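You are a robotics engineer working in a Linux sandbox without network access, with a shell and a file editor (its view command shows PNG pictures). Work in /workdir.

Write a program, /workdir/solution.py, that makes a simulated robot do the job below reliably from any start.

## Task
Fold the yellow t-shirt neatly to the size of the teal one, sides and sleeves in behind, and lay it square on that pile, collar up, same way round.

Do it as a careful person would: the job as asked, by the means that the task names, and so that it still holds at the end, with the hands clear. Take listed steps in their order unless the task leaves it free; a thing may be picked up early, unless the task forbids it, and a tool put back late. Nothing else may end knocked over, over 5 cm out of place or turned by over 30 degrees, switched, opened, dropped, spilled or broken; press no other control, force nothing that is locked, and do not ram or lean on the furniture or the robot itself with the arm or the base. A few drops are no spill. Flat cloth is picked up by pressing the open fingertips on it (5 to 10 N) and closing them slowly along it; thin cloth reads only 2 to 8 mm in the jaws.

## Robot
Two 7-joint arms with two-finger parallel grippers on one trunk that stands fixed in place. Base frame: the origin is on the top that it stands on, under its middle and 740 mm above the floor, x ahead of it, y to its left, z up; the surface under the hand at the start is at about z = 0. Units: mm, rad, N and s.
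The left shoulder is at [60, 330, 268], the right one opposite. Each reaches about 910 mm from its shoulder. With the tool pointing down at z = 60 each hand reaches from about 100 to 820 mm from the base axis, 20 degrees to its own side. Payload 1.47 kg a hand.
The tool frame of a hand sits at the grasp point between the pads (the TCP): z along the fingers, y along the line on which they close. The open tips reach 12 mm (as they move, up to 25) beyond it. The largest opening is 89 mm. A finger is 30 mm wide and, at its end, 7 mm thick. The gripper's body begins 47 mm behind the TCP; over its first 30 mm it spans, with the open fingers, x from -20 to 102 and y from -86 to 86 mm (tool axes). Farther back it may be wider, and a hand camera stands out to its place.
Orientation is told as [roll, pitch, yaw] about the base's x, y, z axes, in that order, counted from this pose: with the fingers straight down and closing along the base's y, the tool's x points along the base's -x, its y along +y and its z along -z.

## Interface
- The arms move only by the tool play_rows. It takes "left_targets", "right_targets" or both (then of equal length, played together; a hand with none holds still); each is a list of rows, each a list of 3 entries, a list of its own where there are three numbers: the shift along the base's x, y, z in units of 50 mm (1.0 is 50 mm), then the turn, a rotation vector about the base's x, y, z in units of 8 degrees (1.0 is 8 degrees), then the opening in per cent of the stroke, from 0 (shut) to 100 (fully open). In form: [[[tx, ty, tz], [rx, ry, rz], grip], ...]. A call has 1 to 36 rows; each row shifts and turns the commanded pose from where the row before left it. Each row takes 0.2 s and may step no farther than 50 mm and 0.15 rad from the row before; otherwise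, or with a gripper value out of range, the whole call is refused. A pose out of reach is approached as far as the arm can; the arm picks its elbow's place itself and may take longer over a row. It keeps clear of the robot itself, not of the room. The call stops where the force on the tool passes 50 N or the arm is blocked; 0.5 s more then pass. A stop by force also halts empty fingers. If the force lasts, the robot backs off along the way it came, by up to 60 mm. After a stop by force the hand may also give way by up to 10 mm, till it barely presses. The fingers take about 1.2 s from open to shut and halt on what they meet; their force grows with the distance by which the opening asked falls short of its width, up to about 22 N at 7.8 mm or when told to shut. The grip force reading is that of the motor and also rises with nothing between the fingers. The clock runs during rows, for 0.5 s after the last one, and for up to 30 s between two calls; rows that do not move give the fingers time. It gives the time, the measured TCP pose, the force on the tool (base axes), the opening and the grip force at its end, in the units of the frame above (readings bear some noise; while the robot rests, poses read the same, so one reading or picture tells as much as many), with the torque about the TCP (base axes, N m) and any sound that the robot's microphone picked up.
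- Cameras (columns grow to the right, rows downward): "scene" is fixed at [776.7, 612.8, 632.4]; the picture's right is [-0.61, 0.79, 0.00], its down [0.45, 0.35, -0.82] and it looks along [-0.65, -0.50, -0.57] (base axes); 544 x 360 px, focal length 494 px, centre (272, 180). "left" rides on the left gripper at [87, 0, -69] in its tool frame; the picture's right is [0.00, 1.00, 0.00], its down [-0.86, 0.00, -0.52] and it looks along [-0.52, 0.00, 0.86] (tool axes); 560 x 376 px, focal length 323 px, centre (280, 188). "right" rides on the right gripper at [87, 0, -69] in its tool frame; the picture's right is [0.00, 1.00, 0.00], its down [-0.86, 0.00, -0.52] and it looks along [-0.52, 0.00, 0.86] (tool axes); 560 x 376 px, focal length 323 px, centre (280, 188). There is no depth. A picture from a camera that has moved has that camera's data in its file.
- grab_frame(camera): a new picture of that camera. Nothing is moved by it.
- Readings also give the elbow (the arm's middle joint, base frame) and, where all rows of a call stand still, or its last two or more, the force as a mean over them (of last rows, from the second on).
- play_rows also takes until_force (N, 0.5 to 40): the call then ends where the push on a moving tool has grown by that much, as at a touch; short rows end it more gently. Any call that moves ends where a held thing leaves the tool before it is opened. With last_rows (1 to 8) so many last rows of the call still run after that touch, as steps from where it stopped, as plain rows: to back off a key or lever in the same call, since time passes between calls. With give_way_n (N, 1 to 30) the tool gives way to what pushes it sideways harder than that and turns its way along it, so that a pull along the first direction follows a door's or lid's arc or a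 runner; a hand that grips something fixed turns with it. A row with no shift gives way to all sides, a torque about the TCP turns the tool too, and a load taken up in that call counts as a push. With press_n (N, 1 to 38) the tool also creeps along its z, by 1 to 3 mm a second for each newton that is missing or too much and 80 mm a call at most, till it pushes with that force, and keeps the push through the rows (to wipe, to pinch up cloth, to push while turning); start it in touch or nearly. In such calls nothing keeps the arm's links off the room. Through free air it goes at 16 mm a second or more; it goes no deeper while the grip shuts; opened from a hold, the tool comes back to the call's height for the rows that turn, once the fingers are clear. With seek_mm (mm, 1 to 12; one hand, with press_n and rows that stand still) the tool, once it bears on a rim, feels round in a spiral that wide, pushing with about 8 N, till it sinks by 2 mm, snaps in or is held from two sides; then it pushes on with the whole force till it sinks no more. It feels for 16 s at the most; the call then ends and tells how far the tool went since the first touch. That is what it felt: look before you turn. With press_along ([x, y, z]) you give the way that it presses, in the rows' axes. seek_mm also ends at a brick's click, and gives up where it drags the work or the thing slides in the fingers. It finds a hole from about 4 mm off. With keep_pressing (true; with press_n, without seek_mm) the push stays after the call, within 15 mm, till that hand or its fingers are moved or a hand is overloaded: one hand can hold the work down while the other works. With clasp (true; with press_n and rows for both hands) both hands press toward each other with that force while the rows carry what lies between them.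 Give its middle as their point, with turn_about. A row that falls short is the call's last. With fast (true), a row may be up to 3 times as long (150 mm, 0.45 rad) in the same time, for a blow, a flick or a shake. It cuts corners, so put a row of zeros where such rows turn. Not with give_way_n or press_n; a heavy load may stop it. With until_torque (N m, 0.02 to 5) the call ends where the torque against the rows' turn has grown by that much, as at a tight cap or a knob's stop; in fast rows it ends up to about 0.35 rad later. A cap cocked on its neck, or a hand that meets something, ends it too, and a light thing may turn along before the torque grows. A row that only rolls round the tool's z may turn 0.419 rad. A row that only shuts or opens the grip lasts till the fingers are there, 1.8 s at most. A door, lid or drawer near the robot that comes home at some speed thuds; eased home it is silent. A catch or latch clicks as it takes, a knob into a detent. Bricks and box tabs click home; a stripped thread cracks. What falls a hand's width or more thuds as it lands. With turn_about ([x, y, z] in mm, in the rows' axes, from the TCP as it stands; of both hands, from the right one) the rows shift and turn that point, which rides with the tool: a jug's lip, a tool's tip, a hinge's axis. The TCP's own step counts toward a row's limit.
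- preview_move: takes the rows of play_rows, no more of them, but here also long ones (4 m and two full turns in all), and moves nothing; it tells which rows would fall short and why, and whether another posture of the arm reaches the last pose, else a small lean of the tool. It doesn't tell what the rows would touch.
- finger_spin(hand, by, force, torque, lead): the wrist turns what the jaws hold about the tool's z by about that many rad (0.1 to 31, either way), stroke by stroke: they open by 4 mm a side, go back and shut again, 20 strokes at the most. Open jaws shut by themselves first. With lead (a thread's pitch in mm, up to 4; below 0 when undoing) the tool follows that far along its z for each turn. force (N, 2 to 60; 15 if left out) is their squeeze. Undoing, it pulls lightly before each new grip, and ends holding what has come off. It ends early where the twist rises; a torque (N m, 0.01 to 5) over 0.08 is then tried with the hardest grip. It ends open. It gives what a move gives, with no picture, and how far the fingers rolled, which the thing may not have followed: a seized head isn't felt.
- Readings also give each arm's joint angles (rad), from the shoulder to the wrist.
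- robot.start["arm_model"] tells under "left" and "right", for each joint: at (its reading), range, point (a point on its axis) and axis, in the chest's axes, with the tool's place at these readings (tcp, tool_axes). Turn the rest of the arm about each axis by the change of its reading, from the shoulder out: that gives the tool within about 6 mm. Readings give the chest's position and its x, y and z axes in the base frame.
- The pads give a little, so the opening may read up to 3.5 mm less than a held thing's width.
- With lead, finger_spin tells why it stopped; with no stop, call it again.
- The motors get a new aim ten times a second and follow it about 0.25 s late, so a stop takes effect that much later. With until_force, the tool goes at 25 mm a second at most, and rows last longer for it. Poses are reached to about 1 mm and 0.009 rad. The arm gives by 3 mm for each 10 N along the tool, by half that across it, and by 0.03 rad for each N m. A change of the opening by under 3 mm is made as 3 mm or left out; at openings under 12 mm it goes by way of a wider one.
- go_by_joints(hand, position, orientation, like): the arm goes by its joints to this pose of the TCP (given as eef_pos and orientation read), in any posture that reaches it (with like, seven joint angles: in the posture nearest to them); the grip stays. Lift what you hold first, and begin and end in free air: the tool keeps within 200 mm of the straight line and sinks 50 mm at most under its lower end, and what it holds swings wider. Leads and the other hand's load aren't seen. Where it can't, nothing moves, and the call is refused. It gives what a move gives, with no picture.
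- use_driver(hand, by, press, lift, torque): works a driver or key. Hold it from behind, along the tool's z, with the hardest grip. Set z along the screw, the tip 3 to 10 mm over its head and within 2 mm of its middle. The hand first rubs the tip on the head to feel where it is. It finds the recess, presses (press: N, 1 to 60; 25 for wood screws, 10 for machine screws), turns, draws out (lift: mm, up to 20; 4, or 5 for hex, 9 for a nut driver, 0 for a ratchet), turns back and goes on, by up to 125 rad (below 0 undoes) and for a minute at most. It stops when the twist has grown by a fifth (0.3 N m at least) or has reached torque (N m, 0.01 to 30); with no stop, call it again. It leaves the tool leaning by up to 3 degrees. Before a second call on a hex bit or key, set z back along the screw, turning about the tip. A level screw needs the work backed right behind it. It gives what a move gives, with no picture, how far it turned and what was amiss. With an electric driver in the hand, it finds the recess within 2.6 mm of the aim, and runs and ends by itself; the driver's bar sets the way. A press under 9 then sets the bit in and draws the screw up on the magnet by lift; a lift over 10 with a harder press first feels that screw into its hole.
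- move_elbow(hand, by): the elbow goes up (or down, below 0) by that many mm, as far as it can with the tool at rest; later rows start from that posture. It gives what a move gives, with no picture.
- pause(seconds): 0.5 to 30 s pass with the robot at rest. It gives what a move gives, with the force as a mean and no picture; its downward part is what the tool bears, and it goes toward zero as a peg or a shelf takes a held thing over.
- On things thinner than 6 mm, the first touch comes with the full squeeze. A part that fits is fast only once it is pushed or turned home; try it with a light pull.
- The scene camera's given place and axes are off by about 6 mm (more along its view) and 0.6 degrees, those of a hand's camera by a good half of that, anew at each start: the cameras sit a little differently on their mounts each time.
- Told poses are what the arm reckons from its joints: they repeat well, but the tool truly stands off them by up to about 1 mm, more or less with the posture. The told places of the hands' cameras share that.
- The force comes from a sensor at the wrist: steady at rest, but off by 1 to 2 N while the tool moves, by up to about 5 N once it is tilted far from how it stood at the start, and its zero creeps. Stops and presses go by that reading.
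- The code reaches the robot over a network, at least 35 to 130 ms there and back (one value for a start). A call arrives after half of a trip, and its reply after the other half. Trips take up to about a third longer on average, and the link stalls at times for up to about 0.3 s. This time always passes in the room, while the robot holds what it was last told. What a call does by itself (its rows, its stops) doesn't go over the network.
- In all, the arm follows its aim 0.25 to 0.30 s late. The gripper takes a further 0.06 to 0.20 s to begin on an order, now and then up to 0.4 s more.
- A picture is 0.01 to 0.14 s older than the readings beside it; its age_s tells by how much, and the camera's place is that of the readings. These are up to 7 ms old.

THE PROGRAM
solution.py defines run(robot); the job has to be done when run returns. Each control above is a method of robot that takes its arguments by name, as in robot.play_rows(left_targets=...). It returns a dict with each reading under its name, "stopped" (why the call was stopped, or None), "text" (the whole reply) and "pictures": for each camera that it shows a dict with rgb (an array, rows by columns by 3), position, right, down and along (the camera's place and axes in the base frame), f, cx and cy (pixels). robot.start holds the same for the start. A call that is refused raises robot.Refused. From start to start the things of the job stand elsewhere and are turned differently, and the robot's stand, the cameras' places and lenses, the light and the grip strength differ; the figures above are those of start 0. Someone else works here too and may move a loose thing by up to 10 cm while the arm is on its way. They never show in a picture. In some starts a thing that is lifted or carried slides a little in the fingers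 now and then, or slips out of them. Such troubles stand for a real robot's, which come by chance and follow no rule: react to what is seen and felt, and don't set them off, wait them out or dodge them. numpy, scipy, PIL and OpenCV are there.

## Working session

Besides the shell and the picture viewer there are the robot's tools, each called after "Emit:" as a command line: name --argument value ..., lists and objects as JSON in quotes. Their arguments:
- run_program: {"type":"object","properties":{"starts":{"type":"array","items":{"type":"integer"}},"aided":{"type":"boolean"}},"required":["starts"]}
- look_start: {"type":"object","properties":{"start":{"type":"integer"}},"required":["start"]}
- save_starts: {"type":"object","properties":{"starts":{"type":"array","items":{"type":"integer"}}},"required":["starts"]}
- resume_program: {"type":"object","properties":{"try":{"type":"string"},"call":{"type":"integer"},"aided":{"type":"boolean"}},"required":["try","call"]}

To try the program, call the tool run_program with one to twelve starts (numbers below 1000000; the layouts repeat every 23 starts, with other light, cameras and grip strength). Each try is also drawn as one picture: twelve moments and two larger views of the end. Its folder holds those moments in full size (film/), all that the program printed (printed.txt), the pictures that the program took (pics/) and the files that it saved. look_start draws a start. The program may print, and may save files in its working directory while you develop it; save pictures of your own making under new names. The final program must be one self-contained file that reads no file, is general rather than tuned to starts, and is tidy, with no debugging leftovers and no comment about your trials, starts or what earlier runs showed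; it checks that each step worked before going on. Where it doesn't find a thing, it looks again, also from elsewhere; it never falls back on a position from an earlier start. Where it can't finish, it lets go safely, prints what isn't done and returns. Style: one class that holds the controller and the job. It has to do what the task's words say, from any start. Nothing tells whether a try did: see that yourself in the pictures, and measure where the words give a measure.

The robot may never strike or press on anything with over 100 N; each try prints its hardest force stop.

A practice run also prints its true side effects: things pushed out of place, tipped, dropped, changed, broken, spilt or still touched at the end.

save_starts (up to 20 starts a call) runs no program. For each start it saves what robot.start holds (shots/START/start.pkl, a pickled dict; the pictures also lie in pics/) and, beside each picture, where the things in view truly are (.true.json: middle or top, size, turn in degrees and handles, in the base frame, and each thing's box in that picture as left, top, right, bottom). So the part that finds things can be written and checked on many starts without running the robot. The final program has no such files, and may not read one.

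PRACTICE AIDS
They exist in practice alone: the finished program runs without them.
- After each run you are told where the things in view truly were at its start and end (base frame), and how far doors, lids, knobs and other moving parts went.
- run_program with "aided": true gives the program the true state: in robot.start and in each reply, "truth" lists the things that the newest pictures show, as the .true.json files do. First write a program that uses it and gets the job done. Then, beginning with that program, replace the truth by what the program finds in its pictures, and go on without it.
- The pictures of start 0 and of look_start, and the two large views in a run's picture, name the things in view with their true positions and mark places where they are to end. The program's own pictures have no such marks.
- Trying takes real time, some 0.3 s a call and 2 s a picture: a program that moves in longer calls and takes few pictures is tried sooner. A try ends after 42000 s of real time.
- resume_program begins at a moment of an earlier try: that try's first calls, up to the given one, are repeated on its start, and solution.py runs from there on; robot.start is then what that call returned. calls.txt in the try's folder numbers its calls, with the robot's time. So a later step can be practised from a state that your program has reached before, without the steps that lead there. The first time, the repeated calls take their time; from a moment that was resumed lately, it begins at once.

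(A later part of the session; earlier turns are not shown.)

```bash
cd /workdir/runs; sed -n 204,222p 015_start321/log.txt | cut -c1-260; echo; sed -n 338,375p 015_start321/log.txt | cut -c1-260; echo; sed -n 170,186p 015_start300/log.txt | cut -c1-260; echo; sed -n 204,222p 015_start300/log.txt | cut -c1-260;  echo; sed -n 336,360p 015_start300/log.txt | cut -c1-360
```

```text
  plan span 295 cost 104 at (60+0j) way -160 side 1 swap False
  #229 [4328|337.7] lay_out/take/take n=22 L[138, -102, 99] F[0, 0, 0] w50.0/0 R[348, -340, 98] F[0, 0, 0] w50.0/0
  #232 [4380|340.2] lay_out/take/take n=4 L[138, -104, 34] F[0, 0, 0] w50.0/0 R[354, -343, 35] F[0, 0, 0] w50.0/0
  #233 [4412|341.7] lay_out/take/take/pinch/press n=4 L[140, -106, 26] F[0, -1, 6] w50.3/1 R[355, -343, 25] F[0, 0, 2] w50.0/1
  #234 [4455|343.1] lay_out/take/take/pinch/press n=4 L[140, -106, 26] F[0, -1, 6] w50.7/1 R[355, -343, 25] F[-1, 2, 7] w50.3/2
  #235 [4534|345.5] lay_out/lay_out/take/take/pinch n=9 L[146, -125, 29] F[-1, 2, 9] w3.3/28 R[335, -344, 27] F[1, 2, 11] w3.3/4
  took {'left': ((-1-2j), 435, 34), 'right': ((6-4j), 294, 34)}
  #236 [4752|351.9] <genexpr>/lay_out/lay_out n=28 L[476, 289, 505] F[0, -1, -1] w3.3/28 R[553, 41, 504] F[0, 0, 0] w3.3/4
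  #238 [4801|353.9] <genexpr>/lay_out/lay_out n=1 L[466, 317, 505] F[0, -1, -1] w3.3/28 R[566, 12, 504] F[0, 0, 0] w3.3/4
  #240 [4960|360.0] <genexpr>/lay_out/lay_out n=20 L[181, 210, 110] F[0, 0, 0] w3.3/28 R[273, -88, 94] F[0, 1, 0] w3.3/4
NOTE 6 hitch the left hand fell short 
  truth {'centre': [369.0, 108.0, 4.0], 'corners': [[174.0, 230.0, 87.0], [280.0, -105.0, 68.0], [522.0, -14.0, -41.0], [325.0, 316.0, 8.0]], 'top_z': 98.0, 'own_corners': [[181.0, 209.0, 89.0], [325.0, 316.0, 8.0], [499.0, 172.0, -146.0], [276.0, -97.0, 72.0]
  #241 [5046|362.4] let_go n=3 R[274, -89, 95] F[0, 0, 0] w44.4/0
  #243 [5145|366.4] let_go n=16 R[258, -567, 324] F[0, 0, 0] w88.4/0
  #246 [5314|372.3] let_go/draw_out n=24 L[366, -254, 606] F[-1, -1, 0] w3.3/28
  #248 [5501|377.0] let_go/draw_out n=20 L[376, 270, 34] F[0, -1, 1] w3.3/28
  #250 [5567|378.7] draw_out/release/release n=2 L[376, 270, 34] F[0, 0, 0] w30.0/0
  #251 [5596|380.1] draw_out/release/release n=4 L[375, 290, 109] F[0, 0, 0] w30.0/0
  #253 [5604|382.3] let_go n=3 L[375, 290, 109] F[0, 0, 0] w45.1/0 R[258, -567, 324] F[0, 0, 0] w45.5/0

NOTE 13 fold folds=[1.0, -1.0] misfit=5.39 box=[186.44, 393.38] at (560+64j) -172
  truth {'centre': [354.0, 32.0, 6.0], 'corners': [[119.0, 95.0, 8.0], [139.0, -89.0, 2.0], [520.0, -38.0, -21.0], [520.0, 147.0, -24.0]], 'top_z': 34.0, 'own_corners': [[133.0, -30.0, 21.0], [126.0, 51.0, 15.0], [466.0, 45.0, 7.0], [478.0, 43.0, 21.0]], 'lies
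NOTE 14 hitch the fold is out of reach 
  truth {'centre': [354.0, 32.0, 6.0], 'corners': [[119.0, 95.0, 8.0], [139.0, -89.0, 2.0], [520.0, -38.0, -21.0], [520.0, 147.0, -24.0]], 'top_z': 34.0, 'own_corners': [[133.0, -30.0, 21.0], [126.0, 51.0, 15.0], [466.0, 45.0, 7.0], [478.0, 43.0, 21.0]], 'lies
  #421 [9896|703.8] let_go n=3 L[260, 568, 324] F[0, -1, 0] w44.4/0 R[258, -568, 324] F[0, 0, 0] w44.8/0
  #422 [9899|705.0] let_go n=3 L[260, 568, 324] F[0, -1, 0] w44.4/0 R[258, -568, 324] F[0, 0, 0] w44.8/0
  #424 [9904|707.2] top_shirt/top_shirt/fly n=7 L[258, 568, 324] F[0, -1, 0] w88.8/0 R[247, -702, 352] F[0, 1, 0] w88.8/0
  pile (269-746j) yaw 141 size (186+224j) true ([264.0, -750.0, 31.0], 141.0)
  #427 [9919|711.9] inspect/look/fly n=19 L[282, 67, 352] F[-1, -1, 1] w88.8/0 R[260, -568, 325] F[0, 0, 0] w88.8/0
  #430 [9928|714.3] inspect/look/fly n=7 L[462, -10, 353] F[0, 0, 1] w88.8/0 R[260, -568, 323] F[0, 0, 0] w88.8/0
  #433 [9940|718.8] step/inspect/park n=18 L[258, 567, 324] F[0, 0, 0] w88.8/0
NOTE 15 fold folds=[1.0, -1.0] misfit=5.22 box=[187.37, 383.44] at (568+62j) -173
  truth {'centre': [354.0, 32.0, 6.0], 'corners': [[119.0, 95.0, 8.0], [139.0, -89.0, 2.0], [520.0, -38.0, -21.0], [520.0, 147.0, -24.0]], 'top_z': 34.0, 'own_corners': [[133.0, -30.0, 21.0], [126.0, 51.0, 15.0], [466.0, 45.0, 7.0], [478.0, 43.0, 21.0]], 'lies
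NOTE 16 hitch the fold is out of reach 
  truth {'centre': [354.0, 32.0, 6.0], 'corners': [[119.0, 95.0, 8.0], [139.0, -89.0, 2.0], [520.0, -38.0, -21.0], [520.0, 147.0, -24.0]], 'top_z': 34.0, 'own_corners': [[133.0, -30.0, 21.0], [126.0, 51.0, 15.0], [466.0, 45.0, 7.0], [478.0, 43.0, 21.0]], 'lies
  #434 [9946|721.0] let_go n=3 L[258, 567, 324] F[0, -1, 0] w44.8/0 R[260, -568, 323] F[0, 0, 0] w45.1/0
  #435 [9948|722.2] let_go n=3 L[258, 567, 324] F[0, 0, 0] w44.8/0 R[260, -568, 323] F[0, 0, 0] w45.1/0
  #437 [9953|724.5] top_shirt/top_shirt/fly n=7 L[260, 568, 324] F[0, -1, 0] w88.8/0 R[247, -702, 353] F[0, 1, 0] w88.4/0
  pile (267-746j) yaw 143 size (186+224j) true ([264.0, -750.0, 31.0], 141.0)
  #440 [9964|729.1] inspect/look/fly n=19 L[285, 66, 352] F[0, 0, 1] w88.8/0 R[259, -568, 324] F[0, 0, 0] w88.4/0
  #443 [9970|731.5] inspect/look/fly n=7 L[465, -13, 353] F[0, 0, 1] w88.8/0 R[259, -568, 323] F[0, 0, 0] w88.4/0
  #446 [9982|736.3] step/inspect/park n=19 L[259, 568, 324] F[0, -1, 0] w88.8/0
  #447 [9985|737.6] joints left [-1.3, -0.6, 0.3, 2.3, 0.2, 1.5, -0.2] -> [-0.9, -0.6, 0.0, 2.3, 0.0, 1.4, 0.0] None
NOTE 17 fold folds=[1.0, -1.0] misfit=5.35 box=[187.02, 383.72] at (568+61j) -173
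  truth {'centre': [354.0, 32.0, 6.0], 'corners': [[119.0, 95.0, 8.0], [139.0, -89.0, 2.0], [520.0, -38.0, -21.0], [520.0, 147.0, -24.0]], 'top_z': 34.0, 'own_corners': [[133.0, -30.0, 21.0], [126.0, 51.0, 15.0], [466.0, 45.0, 7.0], [478.0, 43.0, 21.0]], 'lies
  #449 [9998|742.0] flip/take/take n=17 L[132, 76, 99] F[0, 0, 0] w50.0/0 R[145, -65, 98] F[0, 0, 0] w50.3/0
  #452 [10017|745.2] flip/take/take n=4 L[126, 74, 35] F[0, 0, 0] w50.0/0 R[144, -67, 36] F[0, 0, 0] w50.3/0
  #453 [10044|746.9] flip/take/take/pinch/press n=4 L[126, 74, 27] F[0, 0, 4] w50.0/1 R[144, -67, 27] F[-1, 0, 4] w50.3/0
  #454 [10092|749.3] fold_half/flip/take/take/pinch n=9 L[146, 75, 28] F[-1, 0, 10] w3.7/27 R[165, -63, 29] F[-2, 0, 7] w3.7/28
  took {'left': ((8+1j), 263, 34), 'right': ((2+2j), 276, 34)}
  #455 [10190|753.5] step/fold_half/flip n=18 L[501, 125, 42] F[0, -1, 1] w3.3/28 R[530, -19, 42] F[0, 1, 0] w3.7/28
  #457 [10231|755.2] flip/release/release n=2 L[501, 125, 42] F[0, 0, 0] w30.3/0 R[530, -19, 42] F[0, 0, 0] w29.2/0
  #458 [10264|756.9] flip/release/release n=5 L[545, 130, 117] F[0, -1, 0] w30.3/0 R[575, -13, 118] F[0, 0, 0] w29.6/0
  #461 [10315|762.9] top_shirt/top_shirt/fly n=22 L[260, 568, 325] F[0, 0, 0] w88.8/0 R[246, -701, 351] F[0, 1, 0] w88.8/0
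  pile (268-746j) yaw 142 size (186+224j) true ([264.0, -750.0, 31.0], 141.0)
  #464 [10328|767.8] inspect/look/fly n=16 L[415, 76, 352] F[0, 0, 1] w88.8/0 R[260, -568, 324] F[0, 0, 0] w88.8/0
  #467 [10339|772.6] step/inspect/park n=16 L[260, 566, 324] F[0, 0, 0] w88.8/0
NOTE 18 fold folds=[1.0, -1.0, 0.0] misfit=7.67 box=[194.43, 158.99] at (590+82j) -163

  truth {'centre': [350.0, 34.0, 4.0], 'corners': [[110.0, 145.0, 4.0], [138.0, -139.0, 2.0], [472.0, -190.0, 10.0], [457.0, 254.0, 9.0]], 'top_z': 23.0, 'own_corners': [[137.0, -136.0, 13.0], [114.0, 133.0, 4.0], [462.0, 244.0, 11.0], [479.0, -181.0, 15.0]], 
  #225 [4851|400.1] flip/take/take n=26 L[154, 169, 99] F[0, -1, 0] w33.6/0 R[434, 252, 99] F[0, 0, 0] w42.0/0
  #228 [4875|403.4] flip/take/take n=5 L[156, 169, 30] F[0, -1, 0] w33.6/0 R[424, 248, 30] F[0, 0, 0] w42.0/0
  #229 [4914|404.8] flip/take/take/pinch/press n=4 L[156, 167, 26] F[-1, -2, 8] w33.9/1 R[425, 249, 27] F[-1, -1, 7] w42.3/1
  #230 [4990|407.0] fold_side/flip/take/take/pinch n=8 L[157, 155, 27] F[0, 1, 7] w2.0/27 R[427, 233, 27] F[0, 0, 7] w2.3/10
  took {'left': ((-0-2j), 187, 20), 'right': ((-3+12j), 696, 28)}
  #231 [5092|409.6] step/fold_side/flip n=10 L[165, 83, 36] F[0, -1, 0] w1.7/28 R[443, 58, 31] F[0, 0, 0] w2.3/10
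  #233 [5132|411.4] flip/release/release n=2 L[165, 83, 36] F[0, -1, 0] w29.6/0 R[443, 58, 32] F[0, 0, 0] w29.6/0
  #234 [5166|413.1] flip/release/release n=5 L[168, 51, 110] F[0, -1, 0] w29.6/0 R[448, 19, 107] F[0, 0, 0] w29.6/0
  #237 [5308|419.0] top_shirt/top_shirt/fly n=22 L[259, 567, 324] F[0, -1, 0] w88.7/0 R[148, -568, 352] F[0, 0, 0] w88.7/0
  pile (149-568j) yaw 101 size (191+230j) true ([142.0, -571.0, 31.0], 100.0)
  #240 [5324|424.7] inspect/look/fly n=19 L[313, 70, 522] F[0, -1, 0] w88.7/0 R[258, -568, 324] F[0, 0, 0] w88.7/0
  #243 [5335|428.8] inspect/look/fly n=9 L[390, -189, 523] F[0, -1, 0] w88.7/0 R[260, -567, 324] F[0, 0, 0] w88.7/0
  #246 [5353|435.0] step/inspect/park n=23 L[260, 567, 323] F[0, -1, 0] w88.7/0
  #247 [5362|437.9] joints left [0.3, -0.9, -0.7, 2.2, -0.6, 1.6, 0.6] -> [-0.9, -0.6, 0.0, 2.3, 0.0, 1.4, -0.0] None
NOTE 8 fold folds=[] misfit=141.45 box=[424.48, 337.58] at (638-201j) -162
  truth {'centre': [396.0, -238.0, 9.0], 'corners': [[167.0, -112.0, 13.0], [386.0, -442.0, 8.0], [566.0, -337.0, -10.0], [242.0, -73.0, 15.0]], 'top_z': 49.0, 'own_corners': [[174.0, -107.0, 21.0], [358.0, -115.0, 13.0], [386.0, -430.0, 18.0], [470.0, -293.0,

  truth {'centre': [401.0, -23.0, 14.0], 'corners': [[305.0, 150.0, 2.0], [411.0, -274.0, 10.0], [451.0, -281.0, 16.0], [485.0, 161.0, 19.0]], 'top_z': 52.0, 'own_corners': [[430.0, -287.0, 18.0], [343.0, -59.0, 16.0], [474.0, 170.0, 15.0], [373.0, -44.0, 1.0]
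  plan span 435 cost 44 at (195+75j) way 150 side 1 swap False
  #272 [6091|481.3] lay_out/take/take n=14 L[465, 177, 100] F[0, -1, 0] w49.9/0 R[434, -277, 99] F[0, 0, 0] w50.5/0
  #275 [6116|483.0] lay_out/take/take n=4 L[468, 175, 35] F[0, -1, 0] w49.9/0 R[434, -281, 35] F[0, 0, 0] w50.5/0
  #276 [6154|484.4] lay_out/take/take/pinch/press n=4 L[469, 174, 27] F[-2, -1, 6] w50.5/2 R[435, -280, 26] F[-2, 0, 6] w50.8/1
  #277 [6236|486.8] lay_out/lay_out/take/take/pinch n=9 L[464, 155, 29] F[0, 1, 8] w2.9/7 R[432, -260, 28] F[-1, -2, 8] w3.2/27
  took {'left': ((-1-4j), 432, 34), 'right': ((4-1j), 378, 34)}
  #278 [6416|492.2] <genexpr>/lay_out/lay_out n=24 L[632, 48, 415] F[0, -1, 0] w2.9/6 R[441, -296, 415] F[0, 0, -1] w2.9/27
  #280 [6478|494.2] <genexpr>/lay_out/lay_out n=1 L[650, 77, 415] F[0, -2, 0] w2.9/7 R[426, -323, 415] F[0, 0, -1] w2.9/27
  #282 [6685|500.3] <genexpr>/lay_out/lay_out n=17 L[308, 271, 32] F[0, -1, 1] w2.9/8 R[83, -121, 32] F[0, 0, 1] w2.9/27
  #284 [6736|502.0] lay_out/release/release n=2 L[308, 271, 32] F[0, -1, 0] w29.9/0 R[83, -122, 31] F[0, 0, 0] w29.6/0
  #285 [6794|504.2] lay_out/release/release n=5 L[281, 286, 35] F[0, -1, 0] w29.9/0 R[60, -108, 34] F[0, 0, 0] w29.6/0
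NOTE 11 hitch the left hand fell short 
  truth {'centre': [275.0, 17.0, 7.0], 'corners': [[47.0, -106.0, 17.0], [388.0, -189.0, 7.0], [430.0, 134.0, 2.0], [272.0, 287.0, 12.0]], 'top_z': 30.0, 'own_corners': [[55.0, -101.0, 22.0], [298.0, -49.0, 2.0], [273.0, 275.0, 10.0], [397.0, -174.0, 6.0]], 'l
  #286 [6826|505.9] let_go n=3 L[282, 286, 35] F[0, -1, 0] w44.7/0 R[60, -109, 34] F[0, 0, 0] w44.7/0
  #287 [6852|507.1] let_go n=3 L[282, 286, 35] F[0, -1, 0] w44.7/0 R[60, -109, 34] F[0, 0, 0] w44.7/0
  #288 [6888|508.3] let_go/park n=3 L[282, 285, 149] F[0, -1, 0] w44.7/0 R[60, -109, 149] F[0, 0, 0] w44.7/0
  #290 [6910|515.1] let_go/park n=31 L[260, 568, 323] F[0, -1, 0] w88.4/0 R[259, -566, 323] F[0, 0, 0] w88.7/0
  #291 [6922|517.9] joints right [0.9, -1.4, -0.7, 2.2, -0.9, 2.1, 1.1] -> [-0.9, -0.6, 0.0, 2.3, 0.0, 1.4, -0.0] None

  stackplan {'left': [((407+80j), 60, None), ((505+87j), 178, None), ((403-29j), 255, None), ((300-145j), 255, None), ((308-145j), 225, None), ((459-145j), 114, np.float64(0.21)), ((496-145j), 76, np.float64(0.3)), ((504-145j), 64, np.float64(0.3))], 'right': [((418-75j), 60, None), ((515-69j), 178, None), ((408-185j), 255, None), ((300-301j), 255, None), ((
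  #439 [9202|765.4] stack/take/take n=16 L[366, 78, 99] F[0, -2, 0] w62.1/0 R[374, -79, 99] F[0, 0, 0] w62.9/0
  #442 [9233|767.9] stack/take/take n=4 L[360, 78, 46] F[0, -1, 0] w62.1/0 R[373, -76, 47] F[0, -1, 0] w62.9/0
  #443 [9258|769.3] stack/take/take/pinch/press n=4 L[360, 78, 36] F[0, -1, 0] w62.1/0 R[374, -75, 36] F[0, 0, 0] w62.9/0
  #444 [9292|770.7] stack/take/take/pinch/press n=4 L[362, 78, 26] F[0, -1, 1] w62.1/1 R[376, -76, 27] F[-1, -1, 2] w63.2/0
  #445 [9340|772.1] stack/take/take/pinch/press n=4 L[362, 78, 25] F[-2, 0, 6] w62.3/1 R[376, -75, 25] F[-1, -1, 5] w63.2/1
  #446 [9456|774.7] stack/stack/take/take/pinch n=10 L[389, 79, 32] F[-2, -2, 7] w8.1/24 R[404, -73, 31] F[-2, 0, 8] w8.4/26
  took {'left': ((5-2j), 390, 45), 'right': ((2-2j), 397, 46)}
  #447 [9620|776.7] step/stack/stack n=7 L[504, 88, 200] F[0, -2, -1] w7.5/22 R[515, -69, 200] F[-1, 0, -1] w8.1/25
  #449 [9752|780.1] step/stack/stack n=14 L[301, -145, 279] F[0, -2, -1] w7.5/22 R[301, -300, 279] F[0, 0, 0] w8.1/25
  #451 [9848|782.8] step/stack/stack n=10 L[464, -146, 138] F[0, -2, 0] w7.5/23 R[464, -301, 137] F[-1, 0, -1] w7.5/23
  #453 [9904|784.3] step/stack/stack n=4 L[510, -146, 86] F[1, -2, 0] w7.5/22 R[511, -301, 88] F[-1, 0, 0] w7.5/24
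  #455 [9948|785.7] stack/release/release n=2 L[511, -145, 86] F[0, -1, 0] w29.6/0 R[511, -301, 88] F[-1, 0, 0] w29.6/0
  #456 [9969|786.6] stack/release/release n=4 L[525, -144, 89] F[1, -1, 0] w29.6/0 R[539, -301, 90] F[-1, 0, 0] w29.6/0
NOTE 18 hitch the left hand fell short 
  truth {'centre': [444.0, -231.0, 54.0], 'corners': [[331.0, -129.0, 44.0], [333.0, -325.0, 45.0], [543.0, -314.0, 66.0], [534.0, -135.0, 78.0]], 'top_z': 84.0, 'own_corners': [[371.0, -290.0, 56.0], [365.0, -155.0, 46.0], [417.0, -255.0, 66.0], [394.0, -230.0, 46.0]], 'lies_open': 0.32, 'neck': [315.0, -226.0, 43.0]}
  #457 [10004|788.3] let_go n=3 L[525, -144, 89] F[0, -1, 0] w44.4/0 R[538, -302, 90] F[-1, 0, -1] w44.7/0
  #458 [10027|789.5] let_go n=3 L[525, -144, 89] F[0, -1, 0] w44.4/0 R[538, -302, 90] F[-1, 0, -1] w44.7/0
  #459 [10053|790.9] let_go/park n=2 L[523, -143, 117] F[1, -1, -2] w44.4/0 R[538, -301, 148] F[-1, 0, -1] w44.7/0
  #460 [10057|792.4] _run_code/let_go/park n=0 
  #461 [10060|793.4] _run_code/let_go/park n=0 
  #463 [10075|799.5] let_go/park n=22 L[260, 567, 323] F[0, -1, 0] w88.7/0 R[258, -568, 324] F[0, 0, 0] w88.7/0
  #464 [10086|804.1] joints left [-2.7, 1.0, 2.4, 2.2, -0.6, 1.7, 0.7] -> [-0.9, -0.6, 0.0, 2.3, 0.0, 1.4, 0.0] None
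  #466 [10097|807.5] top_shirt/top_shirt/fly n=13 L[259, 567, 324] F[0, -1, 0] w88.7/0 R[383, -236, 353] F[0, 0, 0] w88.7/0
TRUTH corners [(-97-100j), (99-94j), (85+118j), (-96+110j)] own [((63-57j), 56.0), ((-72-65j), 46.0), ((27-12j), 66.0), ((3-35j), 46.0)] neck (-0-114j) 43.0 top 75.0 open 0.32
```

```bash
cd /workdir; grep -n "LAY" sim/mock.py | head; sed -n '/^LAY/,/^$/p' sim/mock.py | head -40; cat shots/0/pics/*scene*.true.json 2>/dev/null | head -c 1500; ls shots/0 shots/0/pics; wc -l sim/*.py
```

```text
7:LAY = [(0,594,826,306,346,184,638,84),(0,542,466,243,-49,367,271,97),(0,726,1236,199,34,312,-186,-68),(0,726,1236,225,75,304,-201,-64),
49:        s.rng = np.random.default_rng(start); s.out = out; s.slips = slips; lay = LAY[start % 23]
LAY = [(0,594,826,306,346,184,638,84),(0,542,466,243,-49,367,271,97),(0,726,1236,199,34,312,-186,-68),(0,726,1236,225,75,304,-201,-64),
 (0,922,430,464,-140,765,-205,2),(-45,534,670,268,-6,575,128,61),(0,490,980,196,563,232,785,108),(-45,438,662,217,-10,394,234,17),
 (-45,490,714,318,-33,569,172,24),(-45,546,670,307,-45,475,235,47),(-45,538,962,514,243,758,391,48),(0,586,980,298,454,393,777,86),
 (-45,488,616,210,34,384,165,49),(-45,538,966,498,171,775,325,28),(0,690,865,407,448,443,637,72),(-45,490,962,483,151,652,505,50),
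 (-45,538,874,521,102,675,235,50),(-45,490,718,250,57,493,236,48),(0,742,474,494,-40,511,227,103),(0,738,482,467,-49,349,222,83),
 (0,738,470,456,-63,392,281,68),(-45,542,670,310,-70,458,259,56),(0,494,518,221,-8,277,266,90)]
def tipz(w): return np.interp(w, [0, 22, 44, 62, 89], [24.1, 24.7, 23.3, 20, 12])
def cross(a, b): return np.array([a[1]*b[2]-a[2]*b[1], a[2]*b[0]-a[0]*b[2], a[0]*b[1]-a[1]*b[0]])
def rv(w): return cv2.Rodrigues(np.asarray(w, float))[0]
def lg(R): return cv2.Rodrigues(R)[0].ravel()
class Arm:
    def __init__(s, m):
        s.q0 = np.array(m['at']); s.lim = np.array(m['range']); s.lim[3, 1] = 3.3; s.pt = np.array(m['point']) + [0, 0, 268]; s.ax = np.array(m['axis'])
        s.tcp = np.array(m['tcp']) + [0, 0, 268]; s.R0 = rv(lg(np.array(m['tool_axes']).T @ DOWN)) @ DOWN
    def fk(s, q):
        R, t, P, A = np.eye(3), np.zeros(3), [], []
        for k in range(7):
            P.append(R @ s.pt[k] + t); A.append(R @ s.ax[k]); r = rv(s.ax[k] * (q[k] - s.q0[k]))
            t = t + R @ (s.pt[k] - r @ s.pt[k]); R = R @ r
        return R @ s.tcp + t, R @ s.R0, np.array(P), np.array(A)
    def ik(s, q, p, R):
        for it in range(25):
            x, Rx, P, A = s.fk(q); e = np.r_[(p - x) / 300, lg(R @ Rx.T)]
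            if it and np.linalg.norm(e) < 1e-3: break
            J = np.vstack([np.cross(A, x - P).T / 300, A.T]); Ji = J.T @ np.linalg.inv(J @ J.T + 1e-3 * np.eye(6))
            z = np.zeros(7); z[2] = -q[2] * .3 if it < 3 else 0
            d = Ji @ e + z - Ji @ (J @ z); q = np.clip(q + d / max(1, abs(d).max() / .25), s.lim[:, 0], s.lim[:, 1])
        return q, np.linalg.norm(e[:3]) * 300, np.linalg.norm(e[3:])
    def balls(s, q, w):
        x, R, P, A = s.fk(q); out = []
        for a, b, r, n in ((P[0] * [1, 1, 0], P[0], 58, 5), (P[0], P[3], 55, 6), (P[3], P[5], 48, 8), (P[5], P[6], 48, 3), (P[6], x - R[:, 2] * 95, 46, 4)):
            out += [(*p, r) for p in np.linspace(a, b, n)]
        out += [(*(x + R @ o), r) for o, r in (((87, 0, -69), 24), ((0, w / 2 + 18, -45), 22), ((0, -w / 2 - 18, -45), 22), ((0, w / 2, 0), 14), ((0, -w / 2, 0), 14))]
        return np.array(out)
MAST = np.array([(0, 0, 20, 48), (20, 0, 75, 36)] + [(0 - .12 * (z - 100), 0, z, 22) for z in range(110, 700, 35)], float)
def gap(a, b): return (np.linalg.norm(a[:, None, :3] - b[None, :, :3], axis=2) - a[:, None, 3] - b[None, :, 3]).min()
BOXV = np.array([(x, y, z) for x in (-1, 1) for y in (-1, 1) for z in (-1, 1)], float)
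BOXT = np.array([(0,1,3),(0,3,2),(4,6,7),(4,7,5),(0,4,5),(0,5,1),(2,3,7),(2,7,6),(0,2,6),(0,6,4),(1,5,7),(1,7,3)])
WOOD = cv2.GaussianBlur(np.random.default_rng(0).normal(0, .22, (1000, 2000)).astype(np.float32), (0, 0), 40, sigmaY=1.5) * 2
class Mock:
{"time_s": 0.0, "things": [{"name": "yellow t-shirt", "centre": [306.0, 346.0, 26.0], "corners": [[178.0, 387.0, 7.0], [321.0, 232.0, 8.0], [422.0, 360.0, 5.0], [329.0, 443.0, 31.0]], "top_z": 73.0, "own_corners": [[287.0, 344.0, 1.0], [342.0, 306.0, 1.0], [377.0, 283.0, 5.0], [215.0, 384.0, 1.0]], "lies_open": 0.24, "neck": [355.0, 241.0, 1.0], "box": [234, 264, 391, 360]}, {"name": "folded teal t-shirt", "centre": [184.0, 638.0, 31.0], "size": [189.0, 229.0, 21.0], "yaw": 84.0, "tilt": 0, "foot_top_z": [21.0, 42.0], "box": [453, 279, 544, 360]}, {"name": "folded white t-shirt", "centre": [187.0, 651.0, 10.0], "size": [189.0, 229.0, 21.0], "yaw": 82.0, "tilt": 0, "foot_top_z": [-2.0, 22.0]}]}shots/0:
pics
start.pkl

shots/0/pics:
000_left.json
000_left.png
000_left.true.json
000_right.json
000_right.png
000_right.true.json
000_scene.json
000_scene.png
000_scene.true.json
  357 sim/cloth.py
   64 sim/ideal.py
  180 sim/jit.py
  324 sim/mock.py
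  925 total
```

```bash
cd /workdir; cat sim/ideal.py; cat mi.sh; cat ed.py
```

```text
"""Mock without cloth physics: each pick-and-place gives its ideal result. Tests planning and job logic only."""
import mock, numpy as np, sys, cv2
from mock import HANDS
Base = mock.Mock
class Ideal(Base):
    miss = 0.0
    def __init__(s, *a, miss=0.0, noise=1.0, **k):
        s.grip = {}; s.top = 0; s.loaded = False; s.miss = miss; s.noise = noise; s.ops = ''; s.real = 0
        Base.__init__(s, *a, **k); s.c.step = lambda: None; s.awake = 0
        c = s.c; s.Z = c.X[:, 0] + 1j * c.X[:, 1]; s.H = c.X[:, 2].copy(); s.M = c.uv[:, 0] + 1j * c.uv[:, 1]; c.X[:, :2] += 1e5
    def under(s, h, tip): return []
    def tip(s, h): t = s.p[h] + s.R[h][:, 2] * 24; return complex(*t[:2]), t[2]
    def tick(s, kw):
        old = (complex(*s.pile), s.pyaw); w0 = dict(s.w); stop = Base.tick(s, kw); s.awake = 0
        if s.loaded: s.Z = (s.Z - old[0]) * np.exp(1j * (s.pyaw - old[1])) + complex(*s.pile)
        elif old[0] != complex(*s.pile) and 'bump' not in s.warn:
            d = (s.Z - complex(*s.pile)) / np.exp(1j * s.pyaw)
            if ((abs(d.real) < 88) & (abs(d.imag) < 108)).any(): s.warn.append('bump')
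        for h in HANDS:
            at, z = s.tip(h)
            if h not in s.grip and kw.get('press_n') and w0[h] > 0 == s.w[h] and np.abs(s.Z - at).min() < 18 and s.rng.random() >= s.miss:
                near = np.nonzero(np.abs(s.Z - at) < 45)[0]; k = near[np.argmax(np.abs(s.M[near] - 230j))]
                s.grip[h] = (at, k); s.top = 0; s.path = []
        if s.grip:
            s.top = max([s.top] + [s.tip(h)[1] for h in s.grip]); s.path.append(np.mean([s.tip(h)[0] for h in s.grip]))
            if len(s.grip) == 2 and s.top > 330:
                (a, i), (b, j) = s.grip['left'], s.grip['right']; d = s.p['left'] - s.p['right']
                F = max(np.linalg.norm(d) - abs(s.M[i] - s.M[j]) + 45, 0) * .35; d /= np.linalg.norm(d); s.force['left'] -= d * F; s.force['right'] += d * F
            if any(s.g[h] > 10 for h in s.grip): s.settle(); s.grip = {}
        return stop
    def settle(s):
        n = lambda k: k * s.noise * complex(*s.rng.normal(0, 1, 2))
        a = np.array([g[0] for g in s.grip.values()]); K = [g[1] for g in s.grip.values()]; b = np.array([s.tip(h)[0] for h in s.grip])
        if s.top < 45: s.ops += 'x'; return
        P = np.array(s.path); far = np.nonzero(np.abs(P - P[-1]) > 60)[0]; way = P[-1] - P[far[-1]] if len(far) else 1; way /= abs(way); s.loaded = False
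        if s.top < 190:
            s.ops += 'f'; m = (a + b) / 2; out = (a - b).mean(); line = m[1] - m[0] if len(m) == 2 else 1j * out; line /= abs(line); line *= -np.sign((out / line).imag) * -1
            w = (s.Z - m[0] - n(3)) / line; k = w.imag > 0; t = s.H.max(); s.Z = np.where(k, s.Z - 2j * w.imag * line, s.Z); s.H = np.where(k, 2 * t + 2 - s.H, s.H); s.H = 2 + (s.H - 2) * min(1, 20 / s.H.max())
        elif len(K) == 2 and s.top < 330:
            s.ops += 'S'; w = (s.Z - a.mean()) / (a[0] - a[1]) * abs(a[0] - a[1]); s.Z = b.mean() + n(3) + w.conj() * (b[0] - b[1]) / abs(b[0] - b[1]); s.H = 44 + s.H.max() - s.H; s.loaded = True
        elif len(K) == 1:
            s.ops += 'd'; ax = s.M[K[0]] - s.M.mean(); w = (s.M - s.M[K[0]]) / (ax / abs(ax)); w = -np.abs(w) * .95 + 1j * w.imag * .33 * s.rng.choice([-1, 1])
            s.Z = b[0] + way * (w + 22); s.H = 4 + s.rng.uniform(0, 8, len(w))
        else:
            s.ops += 'L'; m = s.M[K]; w = (s.M - m.mean()) / (m[0] - m[1]) * abs(m[0] - m[1]); line = (b[0] - b[1]) / abs(b[0] - b[1]); fwd = np.sign((way / line).imag)
            v = w.imag * np.sign(w.imag.mean()); over = (v < 0) * s.rng.choice([-1, 1]) * 2.5
            s.Z = b.mean() + line * (w.real - 1j * fwd * (np.abs(v) - 15)) * np.exp(.02j * n(1).real) + n(4); s.H = 5 + over
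    def reply(s, stop):
        r = Base.reply(s, stop)
        for h in s.grip: r[h + '_gripper_width'] = 3.0
        return r
    def shown(s, f, *a):
        c = s.c; c.X[:, 0], c.X[:, 1], c.X[:, 2] = s.Z.real, s.Z.imag, s.H
        try: return f(s, *a)
        finally: c.X[:, :2] += 1e5
    def render(s, *a): return s.shown(Base.render, *a)
    def verdict(s):
        ok, v = s.shown(Base.verdict); v['ops'] = s.ops; s.warn = [w for w in s.warn if w != 'joints']; return ok, v
mock.Mock = Ideal
if __name__ == '__main__':
    from multiprocessing import Pool
    cv2.setNumThreads(1); kw = eval('dict(' + (sys.argv[2] if len(sys.argv) > 2 else '') + ')'); kw['film'] = False
    with Pool(2) as p:
        for line in p.imap_unordered(mock._one, [(s, kw) for s in eval(sys.argv[1])]): print(line, flush=True)
#!/bin/bash
export OMP_NUM_THREADS=1 OPENBLAS_NUM_THREADS=1
cat /workdir/main.py /workdir/devtail.py > /workdir/dev.py; cd /workdir/sim && python3 ideal.py "$@" 2>&1 | cut -c1-${W:-300}
class Ed:
    def __init__(s, f='/workdir/main.py'): s.f=f; s.s=open(f).read()
    def sub(s,a,b):
        assert a in s.s, a
        s.s=s.s.replace(a,b)
    def block(s,a,b,new):
        i=s.s.index(a); j=s.s.index(b,i); s.s=s.s[:i]+new+s.s[j:]
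    def save(s): open(s.f,'w').write(s.s)
```

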